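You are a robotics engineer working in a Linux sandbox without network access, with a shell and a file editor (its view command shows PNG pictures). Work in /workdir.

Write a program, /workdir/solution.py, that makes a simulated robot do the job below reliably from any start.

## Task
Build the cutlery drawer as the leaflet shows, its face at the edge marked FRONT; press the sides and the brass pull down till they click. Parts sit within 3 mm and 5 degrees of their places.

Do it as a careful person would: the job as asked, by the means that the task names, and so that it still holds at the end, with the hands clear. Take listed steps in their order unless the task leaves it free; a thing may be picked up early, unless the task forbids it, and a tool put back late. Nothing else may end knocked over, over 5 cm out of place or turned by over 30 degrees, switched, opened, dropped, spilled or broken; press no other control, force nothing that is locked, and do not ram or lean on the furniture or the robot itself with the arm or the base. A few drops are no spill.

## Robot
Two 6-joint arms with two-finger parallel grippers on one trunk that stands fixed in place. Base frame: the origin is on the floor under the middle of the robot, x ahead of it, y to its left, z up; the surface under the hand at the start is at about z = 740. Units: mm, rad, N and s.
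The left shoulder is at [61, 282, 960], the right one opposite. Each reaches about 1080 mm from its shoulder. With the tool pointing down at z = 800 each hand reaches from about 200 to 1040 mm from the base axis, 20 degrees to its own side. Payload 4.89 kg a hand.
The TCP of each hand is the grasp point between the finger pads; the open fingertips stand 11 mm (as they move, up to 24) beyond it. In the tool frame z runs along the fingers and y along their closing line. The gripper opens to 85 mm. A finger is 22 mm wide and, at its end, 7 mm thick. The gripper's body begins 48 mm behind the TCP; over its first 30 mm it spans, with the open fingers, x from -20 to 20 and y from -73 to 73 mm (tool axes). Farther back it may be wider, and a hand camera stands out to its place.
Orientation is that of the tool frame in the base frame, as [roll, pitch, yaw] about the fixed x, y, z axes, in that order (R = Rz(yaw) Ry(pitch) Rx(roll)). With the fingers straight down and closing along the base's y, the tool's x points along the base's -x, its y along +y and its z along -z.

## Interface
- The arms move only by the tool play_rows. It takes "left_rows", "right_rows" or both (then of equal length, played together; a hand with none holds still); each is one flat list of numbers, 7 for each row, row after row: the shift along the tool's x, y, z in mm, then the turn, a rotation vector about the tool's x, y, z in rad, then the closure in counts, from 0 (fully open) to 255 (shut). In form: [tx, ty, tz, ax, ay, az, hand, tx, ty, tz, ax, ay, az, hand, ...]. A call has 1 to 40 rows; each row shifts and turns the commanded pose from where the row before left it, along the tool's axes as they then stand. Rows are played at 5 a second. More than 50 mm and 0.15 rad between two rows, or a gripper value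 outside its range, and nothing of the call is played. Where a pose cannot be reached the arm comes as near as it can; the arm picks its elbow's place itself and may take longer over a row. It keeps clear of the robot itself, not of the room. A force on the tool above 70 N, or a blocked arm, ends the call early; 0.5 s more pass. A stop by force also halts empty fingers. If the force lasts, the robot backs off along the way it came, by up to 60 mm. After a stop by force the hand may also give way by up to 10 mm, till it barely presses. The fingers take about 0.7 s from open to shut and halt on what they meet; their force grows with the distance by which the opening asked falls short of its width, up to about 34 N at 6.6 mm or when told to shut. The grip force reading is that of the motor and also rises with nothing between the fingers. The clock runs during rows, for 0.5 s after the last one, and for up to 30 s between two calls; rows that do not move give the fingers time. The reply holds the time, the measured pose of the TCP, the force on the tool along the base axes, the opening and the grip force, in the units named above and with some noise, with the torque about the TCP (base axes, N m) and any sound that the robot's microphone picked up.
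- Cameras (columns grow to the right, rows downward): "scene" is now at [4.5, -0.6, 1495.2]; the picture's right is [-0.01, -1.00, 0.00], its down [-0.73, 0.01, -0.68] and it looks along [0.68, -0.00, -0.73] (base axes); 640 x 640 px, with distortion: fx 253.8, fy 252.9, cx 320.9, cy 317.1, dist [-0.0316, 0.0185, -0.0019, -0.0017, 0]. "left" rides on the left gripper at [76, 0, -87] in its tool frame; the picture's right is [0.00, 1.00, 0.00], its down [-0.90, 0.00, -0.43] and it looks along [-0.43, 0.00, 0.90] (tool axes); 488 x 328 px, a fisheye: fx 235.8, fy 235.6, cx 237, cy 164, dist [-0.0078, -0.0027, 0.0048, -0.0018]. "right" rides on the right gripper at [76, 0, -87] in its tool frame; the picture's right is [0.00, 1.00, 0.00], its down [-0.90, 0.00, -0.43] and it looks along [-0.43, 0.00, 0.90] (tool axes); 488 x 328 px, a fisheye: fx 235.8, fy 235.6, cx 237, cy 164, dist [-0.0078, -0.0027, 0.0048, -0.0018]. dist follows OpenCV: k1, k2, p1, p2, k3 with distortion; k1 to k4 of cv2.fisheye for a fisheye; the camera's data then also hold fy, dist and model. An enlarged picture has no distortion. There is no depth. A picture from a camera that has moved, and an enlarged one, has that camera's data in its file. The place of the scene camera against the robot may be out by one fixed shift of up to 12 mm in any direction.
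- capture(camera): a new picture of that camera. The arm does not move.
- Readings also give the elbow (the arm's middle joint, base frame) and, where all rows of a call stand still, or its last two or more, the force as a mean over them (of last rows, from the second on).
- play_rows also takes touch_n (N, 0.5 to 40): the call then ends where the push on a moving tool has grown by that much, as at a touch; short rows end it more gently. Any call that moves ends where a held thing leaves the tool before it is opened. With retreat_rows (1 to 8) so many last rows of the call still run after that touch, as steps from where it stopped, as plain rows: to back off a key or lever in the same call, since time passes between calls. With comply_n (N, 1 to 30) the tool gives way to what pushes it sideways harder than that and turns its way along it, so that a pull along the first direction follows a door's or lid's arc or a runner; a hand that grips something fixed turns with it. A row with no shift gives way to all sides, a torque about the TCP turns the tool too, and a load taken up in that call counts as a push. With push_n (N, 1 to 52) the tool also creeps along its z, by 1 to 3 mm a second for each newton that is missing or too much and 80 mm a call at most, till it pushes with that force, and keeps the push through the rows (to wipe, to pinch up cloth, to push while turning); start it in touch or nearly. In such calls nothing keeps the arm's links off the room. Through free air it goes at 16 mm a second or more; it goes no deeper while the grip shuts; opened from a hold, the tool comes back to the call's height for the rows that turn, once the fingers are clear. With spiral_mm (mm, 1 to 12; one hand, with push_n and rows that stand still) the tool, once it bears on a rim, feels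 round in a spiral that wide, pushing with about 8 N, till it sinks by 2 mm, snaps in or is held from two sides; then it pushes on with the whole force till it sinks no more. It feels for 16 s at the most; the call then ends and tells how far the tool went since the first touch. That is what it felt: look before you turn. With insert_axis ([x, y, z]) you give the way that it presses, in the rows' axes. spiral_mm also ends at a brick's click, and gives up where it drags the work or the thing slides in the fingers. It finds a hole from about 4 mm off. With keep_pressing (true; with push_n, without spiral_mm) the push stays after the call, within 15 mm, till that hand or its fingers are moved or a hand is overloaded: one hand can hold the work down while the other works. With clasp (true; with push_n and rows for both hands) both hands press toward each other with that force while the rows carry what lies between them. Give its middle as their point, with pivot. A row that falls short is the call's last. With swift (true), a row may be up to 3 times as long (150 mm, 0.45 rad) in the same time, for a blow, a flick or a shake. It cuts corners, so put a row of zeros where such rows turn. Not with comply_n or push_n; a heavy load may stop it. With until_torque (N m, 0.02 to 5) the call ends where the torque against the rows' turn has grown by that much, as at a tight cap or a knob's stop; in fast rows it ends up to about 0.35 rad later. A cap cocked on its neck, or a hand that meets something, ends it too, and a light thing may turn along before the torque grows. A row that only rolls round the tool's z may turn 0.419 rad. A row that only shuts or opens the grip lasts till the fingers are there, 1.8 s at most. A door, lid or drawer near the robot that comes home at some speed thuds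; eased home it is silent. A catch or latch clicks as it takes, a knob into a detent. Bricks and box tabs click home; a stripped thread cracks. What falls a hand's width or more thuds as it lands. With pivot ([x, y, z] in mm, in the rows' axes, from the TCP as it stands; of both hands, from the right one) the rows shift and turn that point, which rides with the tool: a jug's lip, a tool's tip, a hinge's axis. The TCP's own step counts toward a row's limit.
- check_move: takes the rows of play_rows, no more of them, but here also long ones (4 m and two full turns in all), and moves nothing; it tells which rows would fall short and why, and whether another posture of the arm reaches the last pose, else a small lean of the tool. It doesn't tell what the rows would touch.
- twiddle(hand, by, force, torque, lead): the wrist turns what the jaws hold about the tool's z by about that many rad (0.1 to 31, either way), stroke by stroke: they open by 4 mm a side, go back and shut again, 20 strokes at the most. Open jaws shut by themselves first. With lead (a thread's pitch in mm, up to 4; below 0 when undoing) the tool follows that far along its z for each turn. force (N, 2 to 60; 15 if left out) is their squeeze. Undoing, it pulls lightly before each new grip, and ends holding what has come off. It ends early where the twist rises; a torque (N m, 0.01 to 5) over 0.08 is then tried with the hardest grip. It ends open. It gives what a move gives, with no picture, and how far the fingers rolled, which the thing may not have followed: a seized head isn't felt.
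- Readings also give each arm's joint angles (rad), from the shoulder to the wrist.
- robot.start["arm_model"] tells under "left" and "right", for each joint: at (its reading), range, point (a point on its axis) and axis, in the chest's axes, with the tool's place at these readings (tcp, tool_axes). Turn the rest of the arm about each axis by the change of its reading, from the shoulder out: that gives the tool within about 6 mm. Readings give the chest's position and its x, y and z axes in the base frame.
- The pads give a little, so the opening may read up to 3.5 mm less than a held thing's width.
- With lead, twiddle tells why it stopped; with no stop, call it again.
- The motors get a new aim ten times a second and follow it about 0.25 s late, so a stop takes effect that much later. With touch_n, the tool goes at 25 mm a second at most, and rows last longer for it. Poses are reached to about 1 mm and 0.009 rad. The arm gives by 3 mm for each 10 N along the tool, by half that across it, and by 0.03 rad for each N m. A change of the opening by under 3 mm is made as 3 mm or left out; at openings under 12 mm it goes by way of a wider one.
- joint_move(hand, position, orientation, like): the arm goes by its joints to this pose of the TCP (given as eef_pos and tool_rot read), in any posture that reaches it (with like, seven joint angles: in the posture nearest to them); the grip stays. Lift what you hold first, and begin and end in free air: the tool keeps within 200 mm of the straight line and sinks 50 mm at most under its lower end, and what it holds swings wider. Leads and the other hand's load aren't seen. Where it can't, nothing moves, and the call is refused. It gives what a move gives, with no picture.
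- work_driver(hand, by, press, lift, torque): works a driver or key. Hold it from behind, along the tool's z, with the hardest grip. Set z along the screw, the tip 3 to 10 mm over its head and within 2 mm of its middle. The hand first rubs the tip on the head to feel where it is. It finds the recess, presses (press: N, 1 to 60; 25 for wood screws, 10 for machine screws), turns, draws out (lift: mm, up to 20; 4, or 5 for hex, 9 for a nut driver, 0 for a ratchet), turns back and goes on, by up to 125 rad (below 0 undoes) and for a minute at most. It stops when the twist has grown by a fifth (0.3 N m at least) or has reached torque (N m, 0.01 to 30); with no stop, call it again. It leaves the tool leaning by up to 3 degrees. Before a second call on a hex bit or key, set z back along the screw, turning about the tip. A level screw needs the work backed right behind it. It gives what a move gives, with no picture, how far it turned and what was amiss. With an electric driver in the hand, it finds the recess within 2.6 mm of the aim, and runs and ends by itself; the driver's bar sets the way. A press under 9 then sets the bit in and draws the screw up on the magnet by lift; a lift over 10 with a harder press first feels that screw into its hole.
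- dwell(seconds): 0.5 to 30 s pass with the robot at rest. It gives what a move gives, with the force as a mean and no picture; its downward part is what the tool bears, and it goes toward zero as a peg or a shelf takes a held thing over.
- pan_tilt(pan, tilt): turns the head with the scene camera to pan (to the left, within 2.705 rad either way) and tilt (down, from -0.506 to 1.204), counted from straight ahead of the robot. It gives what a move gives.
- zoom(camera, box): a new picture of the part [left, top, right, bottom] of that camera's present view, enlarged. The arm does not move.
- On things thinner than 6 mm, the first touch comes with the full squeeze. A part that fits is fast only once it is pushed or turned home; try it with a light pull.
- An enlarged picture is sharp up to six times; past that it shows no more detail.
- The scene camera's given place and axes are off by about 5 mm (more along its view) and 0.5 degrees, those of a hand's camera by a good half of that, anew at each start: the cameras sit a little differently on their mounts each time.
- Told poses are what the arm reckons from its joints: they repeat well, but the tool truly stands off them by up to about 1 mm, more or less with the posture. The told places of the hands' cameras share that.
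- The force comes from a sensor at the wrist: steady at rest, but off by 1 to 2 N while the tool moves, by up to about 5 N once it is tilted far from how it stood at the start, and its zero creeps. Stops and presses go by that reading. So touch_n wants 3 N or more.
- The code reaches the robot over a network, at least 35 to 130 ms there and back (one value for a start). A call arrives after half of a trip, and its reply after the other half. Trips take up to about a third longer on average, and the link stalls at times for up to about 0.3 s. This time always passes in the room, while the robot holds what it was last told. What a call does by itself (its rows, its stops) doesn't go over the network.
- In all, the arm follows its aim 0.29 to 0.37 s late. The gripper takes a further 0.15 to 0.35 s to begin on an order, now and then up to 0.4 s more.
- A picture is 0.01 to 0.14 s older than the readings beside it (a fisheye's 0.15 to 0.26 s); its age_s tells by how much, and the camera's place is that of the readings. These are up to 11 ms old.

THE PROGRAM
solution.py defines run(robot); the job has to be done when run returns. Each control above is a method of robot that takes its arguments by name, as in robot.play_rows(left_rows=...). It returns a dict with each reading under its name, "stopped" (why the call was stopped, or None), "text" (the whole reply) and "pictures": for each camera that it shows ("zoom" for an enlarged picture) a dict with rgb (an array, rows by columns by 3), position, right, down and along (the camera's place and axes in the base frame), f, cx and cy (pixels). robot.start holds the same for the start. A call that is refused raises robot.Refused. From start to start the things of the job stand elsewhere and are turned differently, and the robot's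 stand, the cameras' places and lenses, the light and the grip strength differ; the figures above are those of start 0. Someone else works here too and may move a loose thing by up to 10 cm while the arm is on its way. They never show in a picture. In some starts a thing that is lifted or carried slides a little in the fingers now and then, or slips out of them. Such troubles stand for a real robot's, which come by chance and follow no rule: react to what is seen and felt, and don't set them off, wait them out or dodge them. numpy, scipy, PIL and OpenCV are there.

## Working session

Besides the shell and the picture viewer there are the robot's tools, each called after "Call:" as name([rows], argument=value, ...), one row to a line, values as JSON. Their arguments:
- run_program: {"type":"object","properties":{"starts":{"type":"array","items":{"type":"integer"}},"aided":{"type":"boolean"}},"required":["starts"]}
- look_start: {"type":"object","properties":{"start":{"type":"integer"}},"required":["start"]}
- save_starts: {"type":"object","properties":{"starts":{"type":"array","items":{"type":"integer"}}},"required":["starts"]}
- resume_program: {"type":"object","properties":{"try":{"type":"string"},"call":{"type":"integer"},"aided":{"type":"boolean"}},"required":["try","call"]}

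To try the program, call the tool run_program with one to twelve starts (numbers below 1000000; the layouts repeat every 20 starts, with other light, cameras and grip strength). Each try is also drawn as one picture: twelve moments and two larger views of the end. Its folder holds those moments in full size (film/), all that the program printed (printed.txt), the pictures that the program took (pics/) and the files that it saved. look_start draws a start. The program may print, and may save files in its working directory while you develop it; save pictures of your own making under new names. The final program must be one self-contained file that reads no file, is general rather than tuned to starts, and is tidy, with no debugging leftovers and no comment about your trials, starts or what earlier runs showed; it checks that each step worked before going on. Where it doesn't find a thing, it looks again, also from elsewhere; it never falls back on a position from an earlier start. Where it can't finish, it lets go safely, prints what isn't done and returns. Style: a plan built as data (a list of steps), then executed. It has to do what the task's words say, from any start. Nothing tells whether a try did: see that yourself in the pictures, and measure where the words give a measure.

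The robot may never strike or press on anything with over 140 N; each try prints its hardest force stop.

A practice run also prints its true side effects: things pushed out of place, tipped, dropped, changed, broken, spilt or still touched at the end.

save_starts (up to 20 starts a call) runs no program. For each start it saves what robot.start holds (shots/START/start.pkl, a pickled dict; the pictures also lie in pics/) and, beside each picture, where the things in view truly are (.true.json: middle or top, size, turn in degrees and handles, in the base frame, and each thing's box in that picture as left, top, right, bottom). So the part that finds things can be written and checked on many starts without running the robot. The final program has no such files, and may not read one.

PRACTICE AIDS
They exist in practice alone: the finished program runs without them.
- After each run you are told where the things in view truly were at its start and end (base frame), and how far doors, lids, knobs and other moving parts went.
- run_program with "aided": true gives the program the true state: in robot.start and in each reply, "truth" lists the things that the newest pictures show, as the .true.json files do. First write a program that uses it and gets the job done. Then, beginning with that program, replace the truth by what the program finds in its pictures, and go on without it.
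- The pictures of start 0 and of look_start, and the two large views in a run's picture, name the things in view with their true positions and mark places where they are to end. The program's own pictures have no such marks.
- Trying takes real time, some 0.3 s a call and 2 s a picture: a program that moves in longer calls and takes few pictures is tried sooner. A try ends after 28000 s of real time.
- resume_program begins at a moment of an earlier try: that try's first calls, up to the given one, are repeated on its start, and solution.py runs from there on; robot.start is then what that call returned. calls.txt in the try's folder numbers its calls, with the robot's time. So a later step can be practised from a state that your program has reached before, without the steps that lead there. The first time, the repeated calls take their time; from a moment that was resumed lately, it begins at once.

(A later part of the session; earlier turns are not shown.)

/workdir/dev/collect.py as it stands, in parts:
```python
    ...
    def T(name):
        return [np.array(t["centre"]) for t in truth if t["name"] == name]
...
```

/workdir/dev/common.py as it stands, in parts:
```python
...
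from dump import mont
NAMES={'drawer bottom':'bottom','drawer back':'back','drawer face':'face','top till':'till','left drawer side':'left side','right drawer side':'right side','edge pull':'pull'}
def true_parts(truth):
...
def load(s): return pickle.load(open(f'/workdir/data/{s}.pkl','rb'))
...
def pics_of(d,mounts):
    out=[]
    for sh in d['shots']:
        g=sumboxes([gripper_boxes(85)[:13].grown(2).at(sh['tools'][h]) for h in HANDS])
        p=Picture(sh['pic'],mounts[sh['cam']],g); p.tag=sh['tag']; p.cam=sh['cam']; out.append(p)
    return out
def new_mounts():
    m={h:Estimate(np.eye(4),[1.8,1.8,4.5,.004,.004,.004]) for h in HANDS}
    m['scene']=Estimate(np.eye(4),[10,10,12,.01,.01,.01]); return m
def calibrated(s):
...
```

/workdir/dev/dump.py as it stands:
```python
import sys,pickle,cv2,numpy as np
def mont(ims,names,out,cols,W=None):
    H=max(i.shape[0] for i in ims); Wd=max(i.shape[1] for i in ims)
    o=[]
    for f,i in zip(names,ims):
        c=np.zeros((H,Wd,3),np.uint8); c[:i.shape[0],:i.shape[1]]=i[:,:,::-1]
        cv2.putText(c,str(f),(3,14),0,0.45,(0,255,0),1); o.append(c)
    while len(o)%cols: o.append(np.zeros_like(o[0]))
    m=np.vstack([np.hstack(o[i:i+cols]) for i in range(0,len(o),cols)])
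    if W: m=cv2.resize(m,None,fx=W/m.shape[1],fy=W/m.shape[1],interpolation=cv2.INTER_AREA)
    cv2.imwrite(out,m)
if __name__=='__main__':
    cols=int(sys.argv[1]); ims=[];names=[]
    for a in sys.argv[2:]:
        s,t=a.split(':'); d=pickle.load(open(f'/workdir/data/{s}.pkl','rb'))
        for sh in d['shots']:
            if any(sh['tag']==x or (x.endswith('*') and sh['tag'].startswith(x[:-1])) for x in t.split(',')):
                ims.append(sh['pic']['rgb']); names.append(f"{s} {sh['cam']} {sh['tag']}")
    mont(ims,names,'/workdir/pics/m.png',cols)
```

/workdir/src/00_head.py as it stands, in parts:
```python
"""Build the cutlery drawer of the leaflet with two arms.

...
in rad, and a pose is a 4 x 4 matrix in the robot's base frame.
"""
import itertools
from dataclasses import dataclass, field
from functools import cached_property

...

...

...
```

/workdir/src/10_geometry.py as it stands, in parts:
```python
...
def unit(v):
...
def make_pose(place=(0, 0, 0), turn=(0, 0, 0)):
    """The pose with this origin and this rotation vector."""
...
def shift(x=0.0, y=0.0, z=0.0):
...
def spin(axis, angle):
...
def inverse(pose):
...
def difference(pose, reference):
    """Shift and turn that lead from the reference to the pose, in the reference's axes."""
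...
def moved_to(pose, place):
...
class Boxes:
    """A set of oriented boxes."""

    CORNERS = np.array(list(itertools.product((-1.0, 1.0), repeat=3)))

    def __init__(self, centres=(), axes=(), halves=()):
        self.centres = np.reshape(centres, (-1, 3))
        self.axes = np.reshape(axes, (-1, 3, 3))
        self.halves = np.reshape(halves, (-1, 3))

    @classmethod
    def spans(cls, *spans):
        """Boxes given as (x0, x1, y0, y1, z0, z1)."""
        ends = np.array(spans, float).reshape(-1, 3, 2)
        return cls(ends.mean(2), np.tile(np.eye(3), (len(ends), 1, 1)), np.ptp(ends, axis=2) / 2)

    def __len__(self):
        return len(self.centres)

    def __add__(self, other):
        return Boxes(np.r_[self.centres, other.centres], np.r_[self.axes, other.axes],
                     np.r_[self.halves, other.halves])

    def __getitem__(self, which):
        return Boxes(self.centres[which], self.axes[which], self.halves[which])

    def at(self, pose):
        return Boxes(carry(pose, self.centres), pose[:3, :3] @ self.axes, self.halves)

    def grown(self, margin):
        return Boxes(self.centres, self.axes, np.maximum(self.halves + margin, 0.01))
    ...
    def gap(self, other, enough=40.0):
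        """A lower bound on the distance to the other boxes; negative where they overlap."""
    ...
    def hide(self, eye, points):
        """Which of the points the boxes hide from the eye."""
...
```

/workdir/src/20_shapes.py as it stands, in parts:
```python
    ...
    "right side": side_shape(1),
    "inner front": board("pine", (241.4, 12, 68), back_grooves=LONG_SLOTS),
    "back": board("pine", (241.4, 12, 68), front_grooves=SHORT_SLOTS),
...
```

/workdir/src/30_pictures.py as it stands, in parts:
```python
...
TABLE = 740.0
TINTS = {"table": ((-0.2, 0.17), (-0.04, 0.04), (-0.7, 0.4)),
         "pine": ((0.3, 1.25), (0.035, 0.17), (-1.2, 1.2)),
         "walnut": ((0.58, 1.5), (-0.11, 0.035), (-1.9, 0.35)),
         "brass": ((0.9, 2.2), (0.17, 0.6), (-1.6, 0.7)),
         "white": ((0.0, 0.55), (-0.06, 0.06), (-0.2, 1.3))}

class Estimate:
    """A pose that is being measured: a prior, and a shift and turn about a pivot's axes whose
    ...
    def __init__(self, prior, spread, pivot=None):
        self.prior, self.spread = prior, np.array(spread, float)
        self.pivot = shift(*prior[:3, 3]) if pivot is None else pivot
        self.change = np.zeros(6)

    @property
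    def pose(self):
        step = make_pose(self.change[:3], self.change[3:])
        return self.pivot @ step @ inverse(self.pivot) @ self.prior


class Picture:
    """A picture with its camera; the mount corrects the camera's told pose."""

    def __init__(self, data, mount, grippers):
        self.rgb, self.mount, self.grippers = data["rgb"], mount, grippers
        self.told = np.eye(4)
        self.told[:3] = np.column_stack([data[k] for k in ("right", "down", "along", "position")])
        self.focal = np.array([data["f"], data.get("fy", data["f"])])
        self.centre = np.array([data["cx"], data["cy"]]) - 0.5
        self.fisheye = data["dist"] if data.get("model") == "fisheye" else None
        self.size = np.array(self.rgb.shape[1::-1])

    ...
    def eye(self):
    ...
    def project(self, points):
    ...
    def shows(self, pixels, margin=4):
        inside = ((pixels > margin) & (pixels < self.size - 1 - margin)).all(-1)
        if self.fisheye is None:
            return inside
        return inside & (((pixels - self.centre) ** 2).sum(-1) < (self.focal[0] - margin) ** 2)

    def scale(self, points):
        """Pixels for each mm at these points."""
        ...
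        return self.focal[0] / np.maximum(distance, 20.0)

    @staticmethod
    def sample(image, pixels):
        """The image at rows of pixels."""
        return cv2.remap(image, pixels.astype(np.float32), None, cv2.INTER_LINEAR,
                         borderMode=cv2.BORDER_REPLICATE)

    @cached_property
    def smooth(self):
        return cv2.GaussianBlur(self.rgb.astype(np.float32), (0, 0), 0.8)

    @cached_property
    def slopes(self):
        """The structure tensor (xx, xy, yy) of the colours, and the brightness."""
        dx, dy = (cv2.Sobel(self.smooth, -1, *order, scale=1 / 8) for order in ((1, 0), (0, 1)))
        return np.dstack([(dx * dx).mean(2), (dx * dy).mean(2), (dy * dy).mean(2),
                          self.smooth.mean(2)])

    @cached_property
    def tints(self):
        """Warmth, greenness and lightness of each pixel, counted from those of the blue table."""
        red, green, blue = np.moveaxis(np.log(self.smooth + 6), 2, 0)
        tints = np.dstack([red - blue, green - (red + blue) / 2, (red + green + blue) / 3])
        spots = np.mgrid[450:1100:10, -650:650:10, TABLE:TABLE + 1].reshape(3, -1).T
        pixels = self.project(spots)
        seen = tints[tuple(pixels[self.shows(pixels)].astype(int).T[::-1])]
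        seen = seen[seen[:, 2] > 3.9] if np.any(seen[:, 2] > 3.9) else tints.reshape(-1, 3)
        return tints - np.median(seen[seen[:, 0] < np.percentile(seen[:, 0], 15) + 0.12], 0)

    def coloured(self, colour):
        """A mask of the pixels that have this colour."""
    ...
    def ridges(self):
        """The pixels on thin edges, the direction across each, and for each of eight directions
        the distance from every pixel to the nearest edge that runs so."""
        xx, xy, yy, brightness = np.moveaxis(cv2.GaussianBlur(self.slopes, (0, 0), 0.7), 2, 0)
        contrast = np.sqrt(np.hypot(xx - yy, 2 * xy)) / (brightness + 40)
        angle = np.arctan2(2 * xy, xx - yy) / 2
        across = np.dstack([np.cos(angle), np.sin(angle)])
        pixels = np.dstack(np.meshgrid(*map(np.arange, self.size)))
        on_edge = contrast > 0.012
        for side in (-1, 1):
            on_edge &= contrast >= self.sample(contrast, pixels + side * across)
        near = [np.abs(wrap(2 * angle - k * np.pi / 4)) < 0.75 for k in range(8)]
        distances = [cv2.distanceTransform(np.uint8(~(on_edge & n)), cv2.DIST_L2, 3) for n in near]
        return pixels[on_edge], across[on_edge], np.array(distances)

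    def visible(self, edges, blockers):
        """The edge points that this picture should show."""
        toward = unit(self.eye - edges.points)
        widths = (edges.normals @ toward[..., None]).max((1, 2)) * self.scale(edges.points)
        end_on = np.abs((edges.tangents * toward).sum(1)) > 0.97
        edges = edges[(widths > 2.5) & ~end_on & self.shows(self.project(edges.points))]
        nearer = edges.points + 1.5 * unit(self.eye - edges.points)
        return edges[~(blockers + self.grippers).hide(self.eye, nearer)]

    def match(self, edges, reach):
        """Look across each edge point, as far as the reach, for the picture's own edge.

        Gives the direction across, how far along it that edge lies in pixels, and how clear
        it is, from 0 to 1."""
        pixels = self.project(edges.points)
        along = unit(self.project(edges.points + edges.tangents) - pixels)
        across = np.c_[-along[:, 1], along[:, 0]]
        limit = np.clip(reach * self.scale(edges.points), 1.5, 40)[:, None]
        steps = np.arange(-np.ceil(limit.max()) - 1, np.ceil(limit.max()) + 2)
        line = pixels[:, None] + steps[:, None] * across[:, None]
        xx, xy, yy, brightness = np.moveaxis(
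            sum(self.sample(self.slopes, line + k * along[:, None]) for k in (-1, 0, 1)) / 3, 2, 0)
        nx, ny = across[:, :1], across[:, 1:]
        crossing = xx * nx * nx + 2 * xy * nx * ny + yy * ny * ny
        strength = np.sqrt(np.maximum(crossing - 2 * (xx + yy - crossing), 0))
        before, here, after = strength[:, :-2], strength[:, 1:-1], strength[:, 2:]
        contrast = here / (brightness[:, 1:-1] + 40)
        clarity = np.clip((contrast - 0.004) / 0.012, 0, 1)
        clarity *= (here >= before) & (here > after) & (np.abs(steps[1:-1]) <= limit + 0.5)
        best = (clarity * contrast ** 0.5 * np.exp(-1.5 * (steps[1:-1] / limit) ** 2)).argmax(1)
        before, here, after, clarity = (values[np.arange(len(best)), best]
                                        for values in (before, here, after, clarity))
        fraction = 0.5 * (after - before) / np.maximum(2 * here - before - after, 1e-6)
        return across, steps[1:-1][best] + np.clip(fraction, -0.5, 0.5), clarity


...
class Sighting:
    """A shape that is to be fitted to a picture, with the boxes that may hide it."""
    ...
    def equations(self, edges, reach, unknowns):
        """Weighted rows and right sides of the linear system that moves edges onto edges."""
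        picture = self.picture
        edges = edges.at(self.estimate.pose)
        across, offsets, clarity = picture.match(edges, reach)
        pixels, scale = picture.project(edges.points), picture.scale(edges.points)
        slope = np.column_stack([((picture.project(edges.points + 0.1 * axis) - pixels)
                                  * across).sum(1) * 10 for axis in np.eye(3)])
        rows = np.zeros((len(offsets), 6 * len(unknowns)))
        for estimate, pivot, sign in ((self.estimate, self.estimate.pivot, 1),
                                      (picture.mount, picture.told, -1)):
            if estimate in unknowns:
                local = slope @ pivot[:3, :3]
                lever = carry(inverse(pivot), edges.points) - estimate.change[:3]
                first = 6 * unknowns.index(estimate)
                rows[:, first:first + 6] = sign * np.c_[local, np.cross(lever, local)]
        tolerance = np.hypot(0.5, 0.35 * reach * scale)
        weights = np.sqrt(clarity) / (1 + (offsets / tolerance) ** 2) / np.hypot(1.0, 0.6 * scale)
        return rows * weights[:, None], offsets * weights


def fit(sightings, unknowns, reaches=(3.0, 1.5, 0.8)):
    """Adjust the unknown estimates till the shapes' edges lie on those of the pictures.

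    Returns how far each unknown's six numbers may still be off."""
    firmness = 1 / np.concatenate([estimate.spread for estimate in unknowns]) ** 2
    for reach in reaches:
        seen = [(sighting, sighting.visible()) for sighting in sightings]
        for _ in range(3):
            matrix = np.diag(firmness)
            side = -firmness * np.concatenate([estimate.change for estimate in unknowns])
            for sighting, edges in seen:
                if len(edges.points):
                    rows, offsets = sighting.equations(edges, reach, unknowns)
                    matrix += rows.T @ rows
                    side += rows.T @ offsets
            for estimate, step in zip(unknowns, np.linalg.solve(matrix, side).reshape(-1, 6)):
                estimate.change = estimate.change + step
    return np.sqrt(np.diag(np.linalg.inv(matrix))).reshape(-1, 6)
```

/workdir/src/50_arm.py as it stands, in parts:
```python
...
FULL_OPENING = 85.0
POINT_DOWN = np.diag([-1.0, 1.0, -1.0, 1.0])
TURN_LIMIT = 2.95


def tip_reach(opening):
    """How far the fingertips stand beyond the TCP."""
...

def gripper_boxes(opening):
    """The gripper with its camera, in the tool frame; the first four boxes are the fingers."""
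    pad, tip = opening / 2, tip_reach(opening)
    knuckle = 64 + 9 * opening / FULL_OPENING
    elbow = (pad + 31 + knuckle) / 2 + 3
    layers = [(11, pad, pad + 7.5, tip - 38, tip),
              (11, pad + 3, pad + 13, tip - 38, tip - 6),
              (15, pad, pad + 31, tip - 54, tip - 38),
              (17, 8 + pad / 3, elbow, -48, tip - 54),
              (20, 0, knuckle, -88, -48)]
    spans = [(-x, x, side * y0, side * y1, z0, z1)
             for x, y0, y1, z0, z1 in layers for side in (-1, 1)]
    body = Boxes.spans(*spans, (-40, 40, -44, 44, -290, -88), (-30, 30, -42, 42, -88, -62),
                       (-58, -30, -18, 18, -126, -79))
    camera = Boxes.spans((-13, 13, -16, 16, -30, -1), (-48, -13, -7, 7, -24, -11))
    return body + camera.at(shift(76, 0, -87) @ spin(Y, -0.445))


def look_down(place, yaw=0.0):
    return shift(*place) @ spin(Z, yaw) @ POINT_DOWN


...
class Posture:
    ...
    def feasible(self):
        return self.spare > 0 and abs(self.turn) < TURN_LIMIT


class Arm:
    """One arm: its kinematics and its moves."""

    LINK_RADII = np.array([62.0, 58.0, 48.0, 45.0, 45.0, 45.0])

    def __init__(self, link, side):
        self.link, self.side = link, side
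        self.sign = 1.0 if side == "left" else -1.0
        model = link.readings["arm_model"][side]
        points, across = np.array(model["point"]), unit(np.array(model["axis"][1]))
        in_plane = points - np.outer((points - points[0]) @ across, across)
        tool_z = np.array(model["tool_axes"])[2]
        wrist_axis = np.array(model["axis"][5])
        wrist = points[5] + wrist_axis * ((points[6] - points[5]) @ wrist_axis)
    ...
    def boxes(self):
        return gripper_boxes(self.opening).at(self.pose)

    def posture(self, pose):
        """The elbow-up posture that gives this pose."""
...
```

```bash
cd /workdir; python3 - <<'EOF'
s=open('/workdir/src/30_pictures.py').read()
s=s.replace('''    def visible(self, edges, blockers):
        """The edge points that this picture should show."""
        toward''','''    def depths(self, boxes):
        """For every pixel, how far away the nearest of the boxes or the grippers is."""
        pixels = np.dstack(np.meshgrid(*(np.arange(2, n + 2, 4) for n in self.size)))
        depths = (boxes + self.grippers).depths(self.eye, self.rays(pixels).reshape(-1, 3))
        depths = np.float32(np.minimum(depths, 1e4)).reshape(pixels.shape[:2])
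        return cv2.erode(depths, np.ones((3, 3), np.uint8)).repeat(4, 0).repeat(4, 1)

    def on_level(self, pixels, heights):
        """The points at these heights that the pixels show."""
        rays = self.rays(pixels)
        return self.eye + rays * (heights - self.eye[2]) / np.minimum(rays[..., 2:], -0.05)

    def visible(self, edges, blockers):
        """The edge points that this picture should show."""
        toward''')
open('/workdir/src/30_pictures.py','w').write(s)
EOF
cat > src/40_search.py <<'EOF'
# ---------------------------------------------------------------------------------------------
# The search for a shape whose pose is not known
# ---------------------------------------------------------------------------------------------

RESTING = (6.0, 6.0, 0.7, 0.004, 0.004, 0.06)
LEANING = (8.0, 8.0, 10.0, 0.12, 0.12, 0.08)
LOOKALIKES = {"inner front": "back", "back": "inner front",
              "left side": "right side", "right side": "left side"}


class Scan:
    """Rates many poses of a shape at once against one picture.  The rest is the shape's pose
    but for its place on the table and its turn about the upright."""

    def __init__(self, picture, depths, shape, rest):
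        self.picture, self.depths, self.rest = picture, depths, rest
        self.random = np.random.default_rng(0)
        self.coloured = picture.coloured(shape.colour)
        edges, up = shape.edges, rest[2, :3]
        open_above = ~shape.boxes.grown(-1.2).hide(2000 * up, edges.points + 1.5 * up)
        upper = ((unit(edges.normals) @ up).max(1) > 0.4) & open_above
        self.level_edges = edges[upper & (np.abs(edges.tangents @ up) < 0.2)].at(rest)
        self.probes = (edges[self.random.choice(np.flatnonzero(upper), 56)]
                       + edges[self.random.choice(np.flatnonzero(~upper), 32)])
        self.weights = np.r_[np.ones(56), np.full(32, 0.6)]

    def guesses(self, near, radius, count=3000):
        """Poses that lay one of the shape's upper edges on an edge of the right colour."""
        picture = self.picture
        pixels, across, _ = picture.ridges
        columns, rows = pixels.T
        patches = cv2.erode(np.uint8(self.coloured), np.ones((3, 3), np.uint8))
        tops = picture.on_level(pixels, self.level_edges.points[:, 2].max())
        wanted = ((cv2.dilate(patches, np.ones((7, 7), np.uint8))[rows, columns] > 0)
                  & (np.linalg.norm(tops - picture.eye, axis=1) < self.depths[rows, columns])
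                  & (np.linalg.norm(tops[:, :2] - near[:2], axis=1) < radius))
        if wanted.sum() < 20:
            return np.zeros((0, 4, 4))
        chosen = self.random.choice(np.flatnonzero(wanted), count)
        edges = self.level_edges[self.random.integers(len(self.level_edges.points), size=count)]
        along = across[chosen] @ [[0, 1], [-1, 0]] * self.random.choice((-1, 1), (count, 1))
        first = picture.on_level(pixels[chosen], edges.points[:, 2:])
        ways = picture.on_level(pixels[chosen] + along, edges.points[:, 2:]) - first
        yaws = np.arctan2(*ways.T[1::-1]) - np.arctan2(*edges.tangents.T[1::-1])
        turns = Rotation.from_rotvec(yaws[:, None] * Z).as_matrix()
        poses = np.tile(self.rest, (count, 1, 1))
        poses[:, :3, :3] = turns @ self.rest[:3, :3]
        poses[:, :2, 3] = (first - (turns @ edges.points[..., None])[..., 0])[:, :2]
        return poses

    def rate(self, poses, tolerance):
        """How well each pose agrees with the picture's edges and colours, from 0 to 1."""
        picture, probes = self.picture, self.probes
        turns, places = poses[:, :3, :3].transpose(0, 2, 1), poses[:, None, :3, 3]
        eyes = ((picture.eye - places) @ poses[:, :3, :3])[:, 0]
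        facing = ((probes.normals @ eyes.T).T > (probes.normals @ probes.points[..., None]).T).any(1)
        points = probes.points @ turns + places
        pixels = picture.project(points)
        along = picture.project(points + probes.tangents @ turns) - pixels
        inner = picture.project((probes.points - 2 * unit(probes.normals).sum(1)) @ turns + places)
        shown = picture.shows(pixels) & picture.shows(inner)
        at, inside = (tuple(np.moveaxis(np.rint(p[..., ::-1]).astype(int) * shown[..., None], 2, 0))
                      for p in (pixels, inner))
        shown &= np.linalg.norm(points - picture.eye, axis=2) < self.depths[at]
        direction = np.rint(np.arctan2(along[..., 0], -along[..., 1]) * 8 / np.pi).astype(int) % 8
        misses = picture.ridges[2][(direction, *at)] / (1 + tolerance * picture.scale(places))
        values = np.maximum(1 - 0.7 * misses, 0.3) * (0.2 + 0.8 * self.coloured[inside])
        return (np.where(shown, values, 0.35) * facing) @ self.weights / (facing @ self.weights)

    def climb(self, poses, spread, tries=40):
        """Improve each pose by trying smaller and smaller random changes."""
        for size in (1.0, 0.6, 0.4, 0.2):
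            changes = self.random.normal(size=(len(poses), tries, 6)) * size * np.array(spread)
            changes *= self.random.random(changes.shape) < 0.6
            changes[:, 0] = 0
            trials = np.repeat(poses, tries, 0)
            turns = Rotation.from_rotvec(changes[..., 3:].reshape(-1, 3)).as_matrix()
            trials[:, :3, :3] = turns @ trials[:, :3, :3]
            trials[:, :3, 3] += changes[..., :3].reshape(-1, 3)
            rates = self.rate(trials, 1 + 5 * size).reshape(-1, tries)
            poses = trials[np.arange(len(poses)) * tries + rates.argmax(1)]
        return poses, rates.max(1)


def distinct(poses, rates, count, apart):
    """The best rated poses that differ from each other."""
    marks = np.concatenate([poses[:, :3, 3], 40 * poses[:, :3, :3].reshape(-1, 9)], 1)
    rates, chosen = rates.copy(), []
    while len(chosen) < count and rates.max(initial=0) > 0:
        chosen.append(rates.argmax())
        rates[np.linalg.norm(marks - marks[chosen[-1]], axis=1) < apart] = 0
    return poses[chosen]


def candidates(pictures, shape, rests, spread, known, near, radius, count):
    """The likeliest poses of the shape within the radius of a point."""
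    found, ratings = [np.zeros((0, 4, 4))], [np.zeros(0)]
    for picture in pictures:
        depths = picture.depths(known)
        for rest in rests:
            scan = Scan(picture, depths, shape, rest)
            poses = scan.guesses(near, radius)
            if len(poses):
                poses, rates = scan.climb(distinct(poses, scan.rate(poses, 5.0), 10, 12), spread)
                found.append(poses)
                ratings.append(rates * (rates > 0.42))
    return distinct(np.concatenate(found), np.concatenate(ratings), count, 8)


@dataclass
class Finding:
    """A fitted pose.  The score tells how much of the shape the pictures bear out, the
    evidence how much its details speak for it rather than for a like one."""
    pose: np.ndarray
    score: float
    evidence: float


def judge(pictures, shape, pose, known):
    supports, evidence = [np.zeros(25)], 0.0
    for picture in pictures:
        edges, support = Sighting(picture, shape, Estimate(pose, RESTING), known).support()
        inner = picture.project(edges.points - 2 * unit(edges.normals).sum(1))
        columns, rows = np.clip(inner.astype(int), 0, picture.size - 1).T
        supports.append(support * (0.5 + 0.5 * picture.coloured(shape.colour)[rows, columns]))
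        evidence += (support[edges.details] - 0.45).sum()
    return Finding(pose, np.concatenate(supports).mean(), evidence)


def refine(pictures, shape, pose, spread, known, reaches=(3.0, 1.5, 0.8)):
    estimate = Estimate(pose, spread)
    fit([Sighting(picture, shape, estimate, known) for picture in pictures], [estimate], reaches)
    return judge(pictures, shape, estimate.pose, known)


def end_for_end(pose):
    """The pose turned by half a turn about whichever of its axes stands upright."""
    return pose @ HALF_TURN["xyz"[np.abs(pose[2, :3]).argmax()]]


def identify(name, poses, pictures, spread, known, rivals):
    """The best of the poses at which the pictures show this part rather than one of its rivals."""
    shape, findings = SHAPES[name], []
    for pose in poses:
        fitted = refine(pictures, shape, pose, spread, known)
        ways = [fitted, judge(pictures, shape, end_for_end(fitted.pose), known)]
        best = max(ways, key=lambda finding: finding.evidence)
        if best is not fitted:
            best = refine(pictures, shape, best.pose, spread, known, (1.5, 0.8))
        others = [judge(pictures, SHAPES[rival], way.pose, known).evidence
                  for rival in rivals for way in ways]
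        if best.evidence >= max(others, default=-np.inf) and shape.boxes.at(best.pose).gap(known) > -7:
            findings.append(best)
    return max(findings, key=lambda finding: finding.score, default=None)


EOF
cat > dev/t_find.py <<'EOF'
exec(open('/workdir/dev/common.py').read())
ORDER=['bottom','leaflet','face','inner front','back','right side','left side','cross divider']+['long divider']*3+['short divider']*2+['till','pull']
def rests(name,mode):
    h=SHAPES[name].half
    if name=='leaflet': return [shift(z=TABLE+3)@spin(X,-0.5)@shift(z=h[2])]
    hs={'bottom':(0,),'till':(0,),'pull':(0,)}.get(name,(0,10))
    if mode==0: return [shift(z=TABLE+k+h[2]) for k in hs]
    return [shift(z=TABLE+8+h[2])]+[shift(z=TABLE+4+h[1])@spin(X,a*np.pi/2) for a in (-1,1)]
for s in map(int,sys.argv[1:]):
    d,m,pics,parts=calibrated(s)
    tiles=[p for p in pics if p.tag.startswith('tile')]
    allp=tiles+[p for p in pics if p.tag in('sides','boards','bottom0')]
    known=Boxes(); out=[]; t0=time.time(); left=list(ORDER)
    for name in ORDER:
        left.remove(name)
        sh=SHAPES[name]
        for mode,spread in ((0,RESTING),(1,LEANING)):
            r=rests(name,mode)
            r=[moved_to(x,[0,0,x[2,3]]) for x in r]
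            c=candidates(tiles,sh,r,spread,known,np.array([850,0]),900,6)
            f=identify(name,c,allp,spread,known,[LOOKALIKES[name]] if LOOKALIKES.get(name) in left else [])
            if f and f.score>0.6 or name!='cross divider': break
        if f is None: out.append(f'{name[:7]} NONE'); continue
        if f.score>0.4: known=known+sh.boxes.grown(1.5).at(f.pose)
        errs=[(np.linalg.norm(e[:3]),np.degrees(np.linalg.norm(e[3:]))) for n,P,t in parts if n==name for S in sh.symmetries for e in [difference(f.pose@S,P)]]
        e=min(errs,key=lambda e:e[0]+e[1]) if errs else (0,0)
        out.append(f'{name[:7]} {f.score:.2f}'+(f' !{e[0]:.0f}/{e[1]:.0f}' if e[0]>3 or e[1]>2 else ''))
    print(s,'%.0fs'%(time.time()-t0),'|'.join(out),flush=True)
EOF
export OMP_NUM_THREADS=1 OPENBLAS_NUM_THREADS=1; (python3 dev/t_find.py $(seq 20 29) > /tmp/a.txt 2>&1 &  python3 dev/t_find.py $(seq 30 39) > /tmp/b.txt 2>&1; wait); cat /tmp/a.txt /tmp/b.txt
```

```text
20 30s bottom 0.84|leaflet 0.56|face 0.64|inner f 0.71|back 0.73|right s 0.72|left si 0.77|cross d 0.72|long di 0.69|long di 0.71|long di 0.64|short d 0.62|short d 0.63|till 0.73 !4/0|pull 0.65
21 30s bottom 0.83|leaflet 0.65|face 0.44 !444/59|inner f 0.67|back 0.76|right s 0.70|left si 0.78|cross d 0.80|long di 0.72|long di 0.67|long di 0.70|short d 0.60|short d 0.61|till 0.72|pull 0.55
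22 29s bottom 0.82|leaflet 0.59|face 0.52|inner f 0.72|back 0.80|right s 0.73|left si 0.72|cross d 0.73|long di 0.72|long di 0.69|long di 0.63|short d 0.54|short d 0.49|till 0.76 !3/0|pull 0.54
23 28s bottom 0.90|leaflet 0.82|face 0.64|inner f 0.64|back 0.73|right s 0.73|left si 0.82|cross d 0.77|long di 0.74|long di 0.72|long di 0.64|short d 0.64|short d 0.60|till 0.73 !3/0|pull 0.59
24 27s bottom 0.86|leaflet 0.55|face 0.78|inner f 0.65 !1044/127|back 0.67|right s 0.73|left si 0.78|cross d 0.77|long di 0.79|long di 0.75|long di 0.69|short d 0.61|short d 0.56|till NONE|pull 0.63
25 31s bottom 0.89|leaflet 0.71|face 0.65|inner f 0.73|back 0.77|right s 0.77|left si 0.79|cross d 0.82|long di 0.72|long di 0.70|long di 0.59|short d 0.62|short d 0.58|till 0.81|pull 0.57
26 32s bottom 0.84|leaflet 0.56|face 0.60|inner f 0.67|back 0.76|right s 0.74|left si 0.83|cross d 0.82 !1/5|long di 0.70|long di 0.68|long di 0.63|short d 0.61|short d 0.61|till 0.73|pull 0.64
27 28s bottom 0.81|leaflet 0.66|face 0.57|inner f 0.70|back 0.83|right s 0.67|left si 0.79|cross d 0.74|long di 0.70|long di 0.67|long di 0.68|short d 0.58|short d 0.56|till 0.78|pull 0.49
28 31s bottom 0.87|leaflet 0.53|face 0.85|inner f 0.73|back 0.83|right s 0.71|left si 0.79|cross d 0.80|long di 0.66|long di 0.68|long di 0.68|short d 0.61|short d 0.58|till 0.74|pull 0.57
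29 29s bottom 0.85|leaflet 0.54|face 0.51 !543/123|inner f 0.69|back 0.79|right s 0.71|left si 0.84|cross d 0.68|long di 0.77|long di 0.72|long di 0.71|short d 0.59|short d 0.59|till 0.63|pull 0.37
30 32s bottom 0.89|leaflet 0.68|face 0.68|inner f 0.76|back 0.80|right s 0.73|left si 0.77|cross d 0.77|long di 0.67|long di 0.68|long di 0.61|short d 0.61|short d 0.59|till 0.70|pull 0.47
31 29s bottom 0.82|leaflet 0.48|face 0.51 !547/57|inner f 0.68|back 0.75|right s 0.70|left si 0.79|cross d 0.81|long di 0.63|long di 0.66|long di 0.61|short d 0.52|short d 0.50|till 0.72|pull 0.59
32 30s bottom 0.83|leaflet 0.49|face 0.51|inner f 0.70|back 0.81|right s 0.71|left si 0.79|cross d 0.79|long di 0.73|long di 0.72|long di 0.66|short d 0.60|short d 0.59|till 0.72|pull 0.57
33 29s bottom 0.86|leaflet 0.83|face 0.60|inner f 0.68|back 0.83|right s 0.71|left si 0.76|cross d 0.84|long di 0.61|long di 0.64|long di 0.59|short d 0.59|short d 0.57|till 0.73|pull 0.56
34 30s bottom 0.81|leaflet 0.54|face 0.62|inner f 0.70|back 0.85|right s 0.73|left si 0.79|cross d 0.83 !1/180|long di 0.68|long di 0.68|long di 0.65|short d 0.63|short d 0.61|till 0.74|pull 0.65
35 30s bottom 0.76|leaflet 0.59|face 0.61|inner f 0.69|back 0.74|right s 0.72|left si 0.76|cross d 0.81|long di 0.67|long di 0.63|long di 0.63|short d 0.61|short d 0.59|till 0.73 !3/0|pull 0.48
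36 29s bottom 0.85|leaflet 0.61|face 0.64|inner f 0.58|back 0.71|right s 0.73|left si 0.80|cross d 0.69|long di 0.66|long di 0.69|long di 0.66|short d 0.65|short d 0.61|till 0.73|pull 0.65
37 30s bottom 0.89|leaflet 0.56|face 0.64|inner f 0.67|back 0.71|right s 0.76|left si 0.79|cross d 0.77|long di 0.71|long di 0.70|long di 0.68|short d 0.63|short d 0.60|till 0.72|pull 0.46 !3/0
38 33s bottom 0.86|leaflet 0.62|face 0.64|inner f 0.71|back 0.84|right s 0.72|left si 0.78|cross d 0.36 !582/78|long di 0.69|long di 0.68|long di 0.68|short d 0.63|short d 0.62|till 0.77|pull 0.69
39 30s bottom 0.90|leaflet 0.62|face 0.66|inner f 0.76|back 0.81|right s 0.75|left si 0.80|cross d 0.84|long di 0.72|long di 0.69|long di 0.68|short d 0.65|short d 0.66|till 0.78|pull 0.52
```

```bash
cd /workdir; export OMP_NUM_THREADS=1 OPENBLAS_NUM_THREADS=1; python3 -m cProfile -s tottime dev/t_find.py 20 2>&1 | head -28 | cut -c1-150
```

```text
20 33s bottom 0.84|leaflet 0.56|face 0.64|inner f 0.71|back 0.73|right s 0.72|left si 0.77|cross d 0.72|long di 0.69|long di 0.71|long di 0.64|short d
         5234131 function calls (5211628 primitive calls) in 33.760 seconds

   Ordered by: internal time

   ncalls  tottime  percall  cumtime  percall filename:lineno(function)
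    98249    8.567    0.000    8.567    0.000 {method 'reduce' of 'numpy.ufunc' objects}
     1667    4.893    0.003   11.063    0.007 30_pictures.py:105(coloured)
      380    3.088    0.008    9.673    0.025 40_search.py:51(rate)
    35797    2.915    0.000    6.097    0.000 30_pictures.py:48(project)
    73678    1.793    0.000    1.806    0.000 10_geometry.py:37(carry)
     3966    0.890    0.000    1.396    0.000 10_geometry.py:133(depths)
     5585    0.829    0.000    3.496    0.001 30_pictures.py:147(match)
    74457    0.643    0.000    0.643    0.000 {Rodrigues}
   134078    0.619    0.000    0.986    0.000 10_geometry.py:30(inverse)
     1140    0.556    0.000    0.730    0.001 40_search.py:62(<genexpr>)
     4610    0.461    0.000    1.427    0.000 30_pictures.py:65(shows)
    34565    0.459    0.000    1.354    0.000 _linalg.py:2623(norm)
   222879    0.457    0.000    0.635    0.000 _twodim_base_impl.py:176(eye)
    74395    0.447    0.000    2.224    0.000 30_pictures.py:22(pose)
    33885    0.438    0.000    0.584    0.000 _index_tricks_impl.py:344(__getitem__)
    16761    0.438    0.000    0.438    0.000 {remap}
    13865    0.368    0.000    0.467    0.000 20_shapes.py:23(at)
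     4512    0.293    0.000    5.416    0.001 30_pictures.py:197(equations)
    74457    0.262    0.000    1.168    0.000 10_geometry.py:12(make_pose)
    22240    0.222    0.000    0.343    0.000 _polynomial_impl.py:711(polyval)
    29965    0.218    0.000    0.218    0.000 {method 'astype' of 'numpy.ndarray' objects}
    22340    0.214    0.000    0.924    0.000 30_pictures.py:159(<genexpr>)
```

```bash
cd /workdir; ls src; python3 - <<'EOF'
s=open('/workdir/src/30_pictures.py').read()
i=s.index('    @cached_property\n    def tints(self):'); j=s.index('    @cached_property\n    def ridges(self):')
s=s[:i]+'''    @cached_property
    def colours(self):
        """A mask for each colour.  The cameras' white balance varies, so a pixel's warmth,
        greenness and lightness are counted from those of the blue table."""
        red, green, blue = cv2.split(np.log(self.smooth + 6))
        tints = cv2.merge([red - blue, green - (red + blue) / 2, (red + green + blue) / 3])
        spots = np.mgrid[450:1100:10, -650:650:10, TABLE:TABLE + 1].reshape(3, -1).T
        pixels = self.project(spots)
        seen = tints[tuple(pixels[self.shows(pixels)].astype(int).T[::-1])]
        seen = seen[seen[:, 2] > 3.9] if np.any(seen[:, 2] > 3.9) else tints.reshape(-1, 3)
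        table = np.median(seen[seen[:, 0] < np.percentile(seen[:, 0], 15) + 0.12], 0)
        return {colour: cv2.inRange(tints, *(np.array(bounds).T + table)) > 0
                for colour, bounds in TINTS.items()}

'''+s[j:]
s=s.replace('''        inside = ((pixels > margin) & (pixels < self.size - 1 - margin)).all(-1)
        if self.fisheye is None:
            return inside
        return inside & (((pixels - self.centre) ** 2).sum(-1) < (self.focal[0] - margin) ** 2)''','''        u, v = pixels[..., 0], pixels[..., 1]
        width, height = self.size - 1 - margin
        inside = (u > margin) & (u < width) & (v > margin) & (v < height)
        if self.fisheye is None:
            return inside
        return inside & (np.hypot(u - self.centre[0], v - self.centre[1]) < self.focal[0] - margin)''')
s=s.replace('''        self.change = np.zeros(6)

    @property
    def pose(self):
        step = make_pose(self.change[:3], self.change[3:])
        return self.pivot @ step @ inverse(self.pivot) @ self.prior
''','''        self.change, self.pose = np.zeros(6), prior

    def adjust(self, step):
        self.change = self.change + step
        change = make_pose(self.change[:3], self.change[3:])
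        self.pose = self.pivot @ change @ inverse(self.pivot) @ self.prior
''')
s=s.replace("estimate.change = estimate.change + step\n    return","estimate.adjust(step)\n    return")
open('/workdir/src/30_pictures.py','w').write(s)
s=open('/workdir/src/40_search.py').read()
s=s.replace("picture.coloured(shape.colour)","picture.colours[shape.colour]")
i=s.index('def judge('); j=s.index('def refine(')
s=s[:i]+'''def judge(pictures, shape, pose, known):
    borne_out, total, evidence = 0.0, 12.0, 0.0
    for picture in pictures:
        edges, support = Sighting(picture, shape, Estimate(pose, RESTING), known).support()
        inner = picture.project(edges.points - 2 * unit(edges.normals).sum(1))
        columns, rows = np.clip(inner.astype(int), 0, picture.size - 1).T
        weights = np.where((unit(edges.normals)[..., 2] > 0.4).any(1), 1.0, 0.35)
        borne_out += weights @ (support * (0.5 + 0.5 * picture.colours[shape.colour][rows, columns]))
        total += weights.sum()
        evidence += (weights * (support - 0.45))[edges.details].sum()
    return Finding(pose, borne_out / total, evidence)


'''+s[j:]
open('/workdir/src/40_search.py','w').write(s)
EOF
sed -i "s/^ORDER=.*/ORDER=['bottom','leaflet','till','inner front','back','face','right side','left side','cross divider']+['long divider']*3+['short divider']*2+['pull']/; s/sh.boxes.grown(1.5).at(f.pose)/sh.boxes.grown(10 if name=='leaflet' else 1.5).at(f.pose)/" dev/t_find.py
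export OMP_NUM_THREADS=1 OPENBLAS_NUM_THREADS=1; (python3 dev/t_find.py $(seq 20 29) > /tmp/a.txt 2>&1 &  python3 dev/t_find.py $(seq 30 39) > /tmp/b.txt 2>&1; wait); cat /tmp/a.txt /tmp/b.txt | sed 's/long di //g; s/short d //g; s/ 0\./ ./g'
```

```text
00_head.py
10_geometry.py
20_shapes.py
30_pictures.py
40_search.py
50_arm.py
20 15s bottom .87|leaflet .59|till .82|inner f .76|back .77|face .77|right s .82|left si .84|cross d .80|0.80|0.82|0.67|0.73|0.73|pull .69
21 13s bottom .85|leaflet .75|till .82|inner f .76|back .82|face .50 !424/59|right s .80|left si .85|cross d .80|0.78|0.77|0.80|0.72|0.72|pull .63
22 14s bottom .86|leaflet .63|till .78|inner f .80|back .83|face .80|right s .81|left si .79|cross d .76|0.78|0.78|0.77 !4/0|0.64|0.61|pull .59
23 14s bottom .94|leaflet .86|till .77|inner f .75|back .81|face .78|right s .75 !4/0|left si .87|cross d .83|0.82|0.80|0.75|0.74|0.70|pull .67
24 13s bottom .89|leaflet .58|till .45 !1239/57|inner f .72|back .82|face .80|right s .83|left si .84|cross d .81|0.84|0.83|0.81|0.72|0.68|pull .70
25 14s bottom .91|leaflet .75|till .47 !86/0|inner f .80|back .80|face .78|right s .86|left si .86|cross d .87|0.83|0.82|0.66|0.72|0.69|pull .62
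26 16s bottom .87|leaflet .59|till .77|inner f .76|back .81|face .74|right s .84|left si .88|cross d .84 !2/5|0.82|0.82|0.70|0.73|0.72|pull .71 !3/0
27 14s bottom .86|leaflet .75|till .24 !177/1|inner f .81|back .87|face .84|right s .78|left si .85|cross d .78|0.79|0.80|0.76|0.68|0.66|pull .60
28 14s bottom .90|leaflet .59|till .65|inner f .82|back .87|face .87|right s .82|left si .86|cross d .84|0.79|0.80|0.79|0.73|0.70|pull .65
29 16s bottom .87|leaflet .61|till .74|inner f .80|back .86|face .52 !543/123|right s .82|left si .89|cross d .71|0.81|0.82|0.81|0.68|0.68|pull .42
30 15s bottom .92|leaflet .76|till .69|inner f .84|back .86|face .82|right s .82|left si .83|cross d .83|0.77|0.78|0.63|0.70|0.69|pull .59
31 12s bottom .85|leaflet .50|till .84|inner f .78|back .82|face .52 !517/123|right s .80|left si .83|cross d .84|0.71|0.68|0.68|0.59|0.58|pull .69
32 14s bottom .86|leaflet .55|till .79|inner f .78|back .83|face .77|right s .81|left si .84|cross d .82|0.78|0.82|0.79|0.71|0.70|pull .66
33 14s bottom .89|leaflet .87|till .25 !210/26|inner f .77|back .85|face .78|right s .80|left si .82|cross d .86|0.72|0.75|0.66|0.69|0.67|pull .57
34 15s bottom .82|leaflet .61|till .24 !557/82|inner f .80|back .89|face .79|right s .82|left si .85|cross d .85 !1/180|0.81|0.81|0.74|0.74|0.72|pull .74
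35 14s bottom .78|leaflet .66|till .62|inner f .76|back .80|face .79|right s .80|left si .82|cross d .83|0.77|0.74|0.70|0.71|0.70|pull .52
36 14s bottom .87|leaflet .70|till .25 !183/20|inner f .65|back .75|face .79|right s .82|left si .85|cross d .74|0.78|0.79|0.73|0.75|0.71|pull .70
37 14s bottom .93|leaflet .62|till .43 !63/0|inner f .75|back .79|face .79|right s .85|left si .86|cross d .82|0.80|0.79|0.77|0.73|0.71|pull .57 !3/0
38 15s bottom .89|leaflet .71|till .85|inner f .81|back .88|face .85|right s .83|left si .86|cross d .38 !605/79|0.79|0.78|0.71|0.73|0.73|pull .74
39 15s bottom .93|leaflet .69|till .76|inner f .83|back .86|face .82|right s .85|left si .87|cross d .86|0.82|0.79|0.71|0.76|0.74|pull .64
```

```bash
cd /workdir; cat > dev/t_mask.py <<'EOF'
exec(open('/workdir/dev/common.py').read())
def maskimg(p):
    o=np.zeros_like(p.rgb)
    for c,v in dict(table=(0,0,200),pine=(240,220,80),walnut=(170,60,20),brass=(0,255,0),white=(255,255,255)).items(): o[p.colours[c]]=v
    return o
if __name__=='__main__':
  ims=[];n=[]
  for a in sys.argv[1:]:
    s,tag=a.split(':'); d=load(int(s)); p=[p for p in pics_of(d,new_mounts()) if p.tag==tag][0]
    e=p.rgb//2; e[tuple(p.ridges[0].T[::-1])]=(0,255,0)
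    ims+=[p.rgb,maskimg(p),e]; n+=[a,'','']
  mont(ims,n,'pics/m.png',3,1300)
EOF
python3 dev/t_mask.py 21:tile-400 31:tile0
```

```text
(no output)
```

View /workdir/pics/m.png

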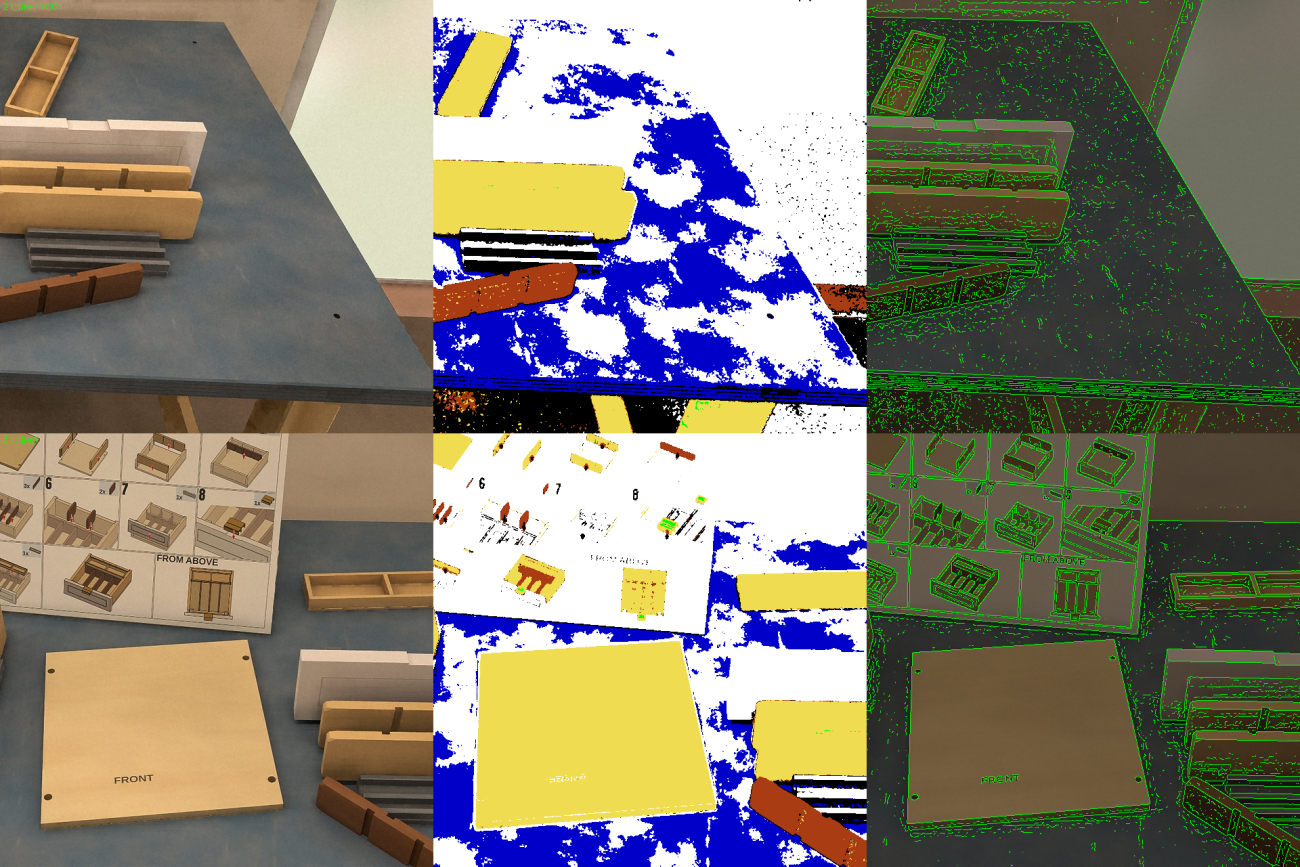

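```bash
cd /workdir; python3 - <<'EOF'
s=open('/workdir/src/30_pictures.py').read()
s=s.replace('"white": ((0.0, 0.55), (-0.06, 0.06), (-0.2, 1.3))}','"white": ((0.06, 0.6), (-0.06, 0.06), (0.16, 1.4))}')
s=s.replace('''    @cached_property
    def colours(self):''','''    @cached_property
    def grain(self):
        """The contrast that mere noise has in this picture."""
        xx, _, yy, brightness = cv2.split(self.slopes[::3, ::3])
        return np.percentile((np.sqrt(xx + yy) / (brightness + 40))[brightness > 50], 40)

    @cached_property
    def colours(self):''')
s=s.replace("on_edge = contrast > 0.012","on_edge = contrast > 0.008 + 1.6 * self.grain")
s=s.replace("clarity = np.clip((contrast - 0.004) / 0.012, 0, 1)","clarity = np.clip((contrast - self.grain) / (0.008 + self.grain), 0, 1)")
s=s.replace("self.rgb, self.mount, self.grippers = data[\"rgb\"], mount, grippers","self.rgb, self.mount, self.arms = data[\"rgb\"], mount, arms").replace("def __init__(self, data, mount, grippers):","def __init__(self, data, mount, arms):").replace("self.grippers","self.arms").replace("the boxes or the grippers is","the boxes or the arms is")
s=s.replace('''"""A picture with its camera; the mount corrects the camera's told pose."""''','''"""A picture with its camera, whose told pose the mount corrects, and the arms' boxes."""''')
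open('/workdir/src/30_pictures.py','w').write(s)

s=open('/workdir/src/10_geometry.py').read()
s=s.replace('''    def __len__(self):
        return len(self.centres)
''','''    @classmethod
    def bars(cls, starts, ends, widths, depths, side=X):
        """Boxes that run from the starts to the ends; their depth lies toward the side."""
        starts, ends = np.array(starts, float), np.array(ends, float)
        along = unit(ends - starts)
        across = unit(np.cross(along, side))
        halves = np.broadcast_arrays(np.linalg.norm(ends - starts, axis=1), widths, depths)
        return cls((starts + ends) / 2, np.stack([along, across, np.cross(along, across)], 2),
                   np.transpose(halves) / 2)

    def __len__(self):
        return len(self.centres)
''')
open('/workdir/src/10_geometry.py','w').write(s)

s=open('/workdir/src/50_arm.py').read()
i=s.index('def gripper_boxes(opening):'); j=s.index('def look_down(')
s=s[:i]+'''@lru_cache(maxsize=None)
def gripper_boxes(opening):
    """The gripper with its camera, in the tool frame; the first four boxes are the fingers."""
    pad, tip = opening / 2, tip_reach(opening)
    knuckle = 57 + 5 * opening / FULL_OPENING, -63 - 24 * opening / FULL_OPENING
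    layers = [(11, pad, pad + 7.5, tip - 38, tip),
              (11, pad + 3, pad + 13, tip - 38, tip - 10),
              (14, pad, pad + 21, tip - 45, tip - 38),
              (14, pad, pad + 31.5, tip - 57, tip - 45),
              (19, 7 + pad / 4, pad + 20, -60, tip - 50),
              (20, 0, knuckle[0] + 7, -95, -56)]
    spans = [(-x, x, side * y0, side * y1, z0, z1)
             for x, y0, y1, z0, z1 in layers for side in (-1, 1)]
    couplers = Boxes.bars([(0, side * (pad + 25.5), tip - 51) for side in (-1, 1)],
                          [(0, side * knuckle[0], knuckle[1]) for side in (-1, 1)], 13, 22)
    body = Boxes.spans(*spans, (-19, 19, -36, 36, -62, -51), (-30, 30, -42, 42, -88, -64),
                       (-40, 40, -44, 44, -200, -88), (-58, -30, -18, 18, -126, -79))
    camera = Boxes.spans((-13, 13, -16, 16, -30, -1), (-48, -13, -7, 7, -24, -11))
    return body + couplers + camera.at(CAMERA_MOUNT)


'''+s[j:]
s=s.replace("TURN_LIMIT = 2.95\n","CAMERA_MOUNT = shift(76, 0, -87) @ spin(Y, -0.445)\nTURN_LIMIT = 2.95\n")
s=s.replace('''        return self.spare > 0 and abs(self.turn) < TURN_LIMIT
''','''        return self.spare > 0 and abs(self.turn) < TURN_LIMIT

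    def boxes(self):
        return Boxes.bars(self.links[:-1], self.links[1:], LINK_WIDTHS, LINK_WIDTHS, X + 0.3 * Y)
''')
s=s.replace('''    LINK_RADII = np.array([62.0, 58.0, 48.0, 45.0, 45.0, 45.0])

''','')
s=s.replace("TURN_LIMIT = 2.95\n","TURN_LIMIT = 2.95\nLINK_WIDTHS = np.array([120.0, 115.0, 95.0, 90.0, 90.0, 85.0])\n")
s=s.replace('''        return gripper_boxes(self.opening).at(self.pose)
''','''        return gripper_boxes(round(self.opening)).at(self.pose) + self.posture(self.pose).boxes()
''')
open('/workdir/src/50_arm.py','w').write(s)
s=open('/workdir/src/00_head.py').read()
s=s.replace("from functools import cached_property","from functools import cached_property, lru_cache")
open('/workdir/src/00_head.py','w').write(s)
s=open('/workdir/dev/common.py').read()
s=s.replace("gripper_boxes(85)[:13].grown(2)","gripper_boxes(85).grown(1)")
open('/workdir/dev/common.py','w').write(s)
EOF
cat > dev/t_grip.py <<'EOF'
exec(open('/workdir/dev/common.py').read())
import json
ims=[]
d,m,pics,parts=calibrated(20)
def over(p):
    dep=p.depths(Boxes())[:p.size[1],:p.size[0]]
    px=np.dstack(np.meshgrid(*map(np.arange,p.size)))
    dep=p.arms.depths(p.eye,p.rays(px).reshape(-1,3)).reshape(px.shape[:2])
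    e=cv2.Canny(np.uint8(np.isfinite(dep))*255,50,100)>0
    im=(255*(p.rgb/255)**0.6).astype(np.uint8); im[e]=(255,0,0); return im
ims.append(over([p for p in pics if p.tag=='top till'][0]))
for f,op in (('runs/009_start0/pics/015_left',14),('runs/009_start0/pics/048_right',12)):
    j=json.load(open(f+'.json')); j['rgb']=cv2.imread(f+'.png')[:,:,::-1].copy()
    p=Picture(j,Estimate(np.eye(4),[1]*6),Boxes())
    M=np.eye(4); M[:3]=np.column_stack([(0,1,0),(-0.902,0,-0.431),(-0.431,0,0.902),(76.3,0,-86.3)])
    p.arms=gripper_boxes(op).at(p.told@inverse(M)); ims.append(over(p))
mont(ims,['']*3,'pics/m.png',3)
print([round(float(p.grain),4) for p in pics])
EOF
python3 dev/t_grip.py
```

```text
[0.004, 0.0037, 0.0038, 0.0037, 0.0063, 0.0065, 0.0066, 0.0072, 0.0059, 0.0064, 0.0058, 0.0059, 0.0056, 0.0061, 0.0042, 0.0043, 0.0053, 0.0057, 0.0052, 0.0048, 0.0054]
```

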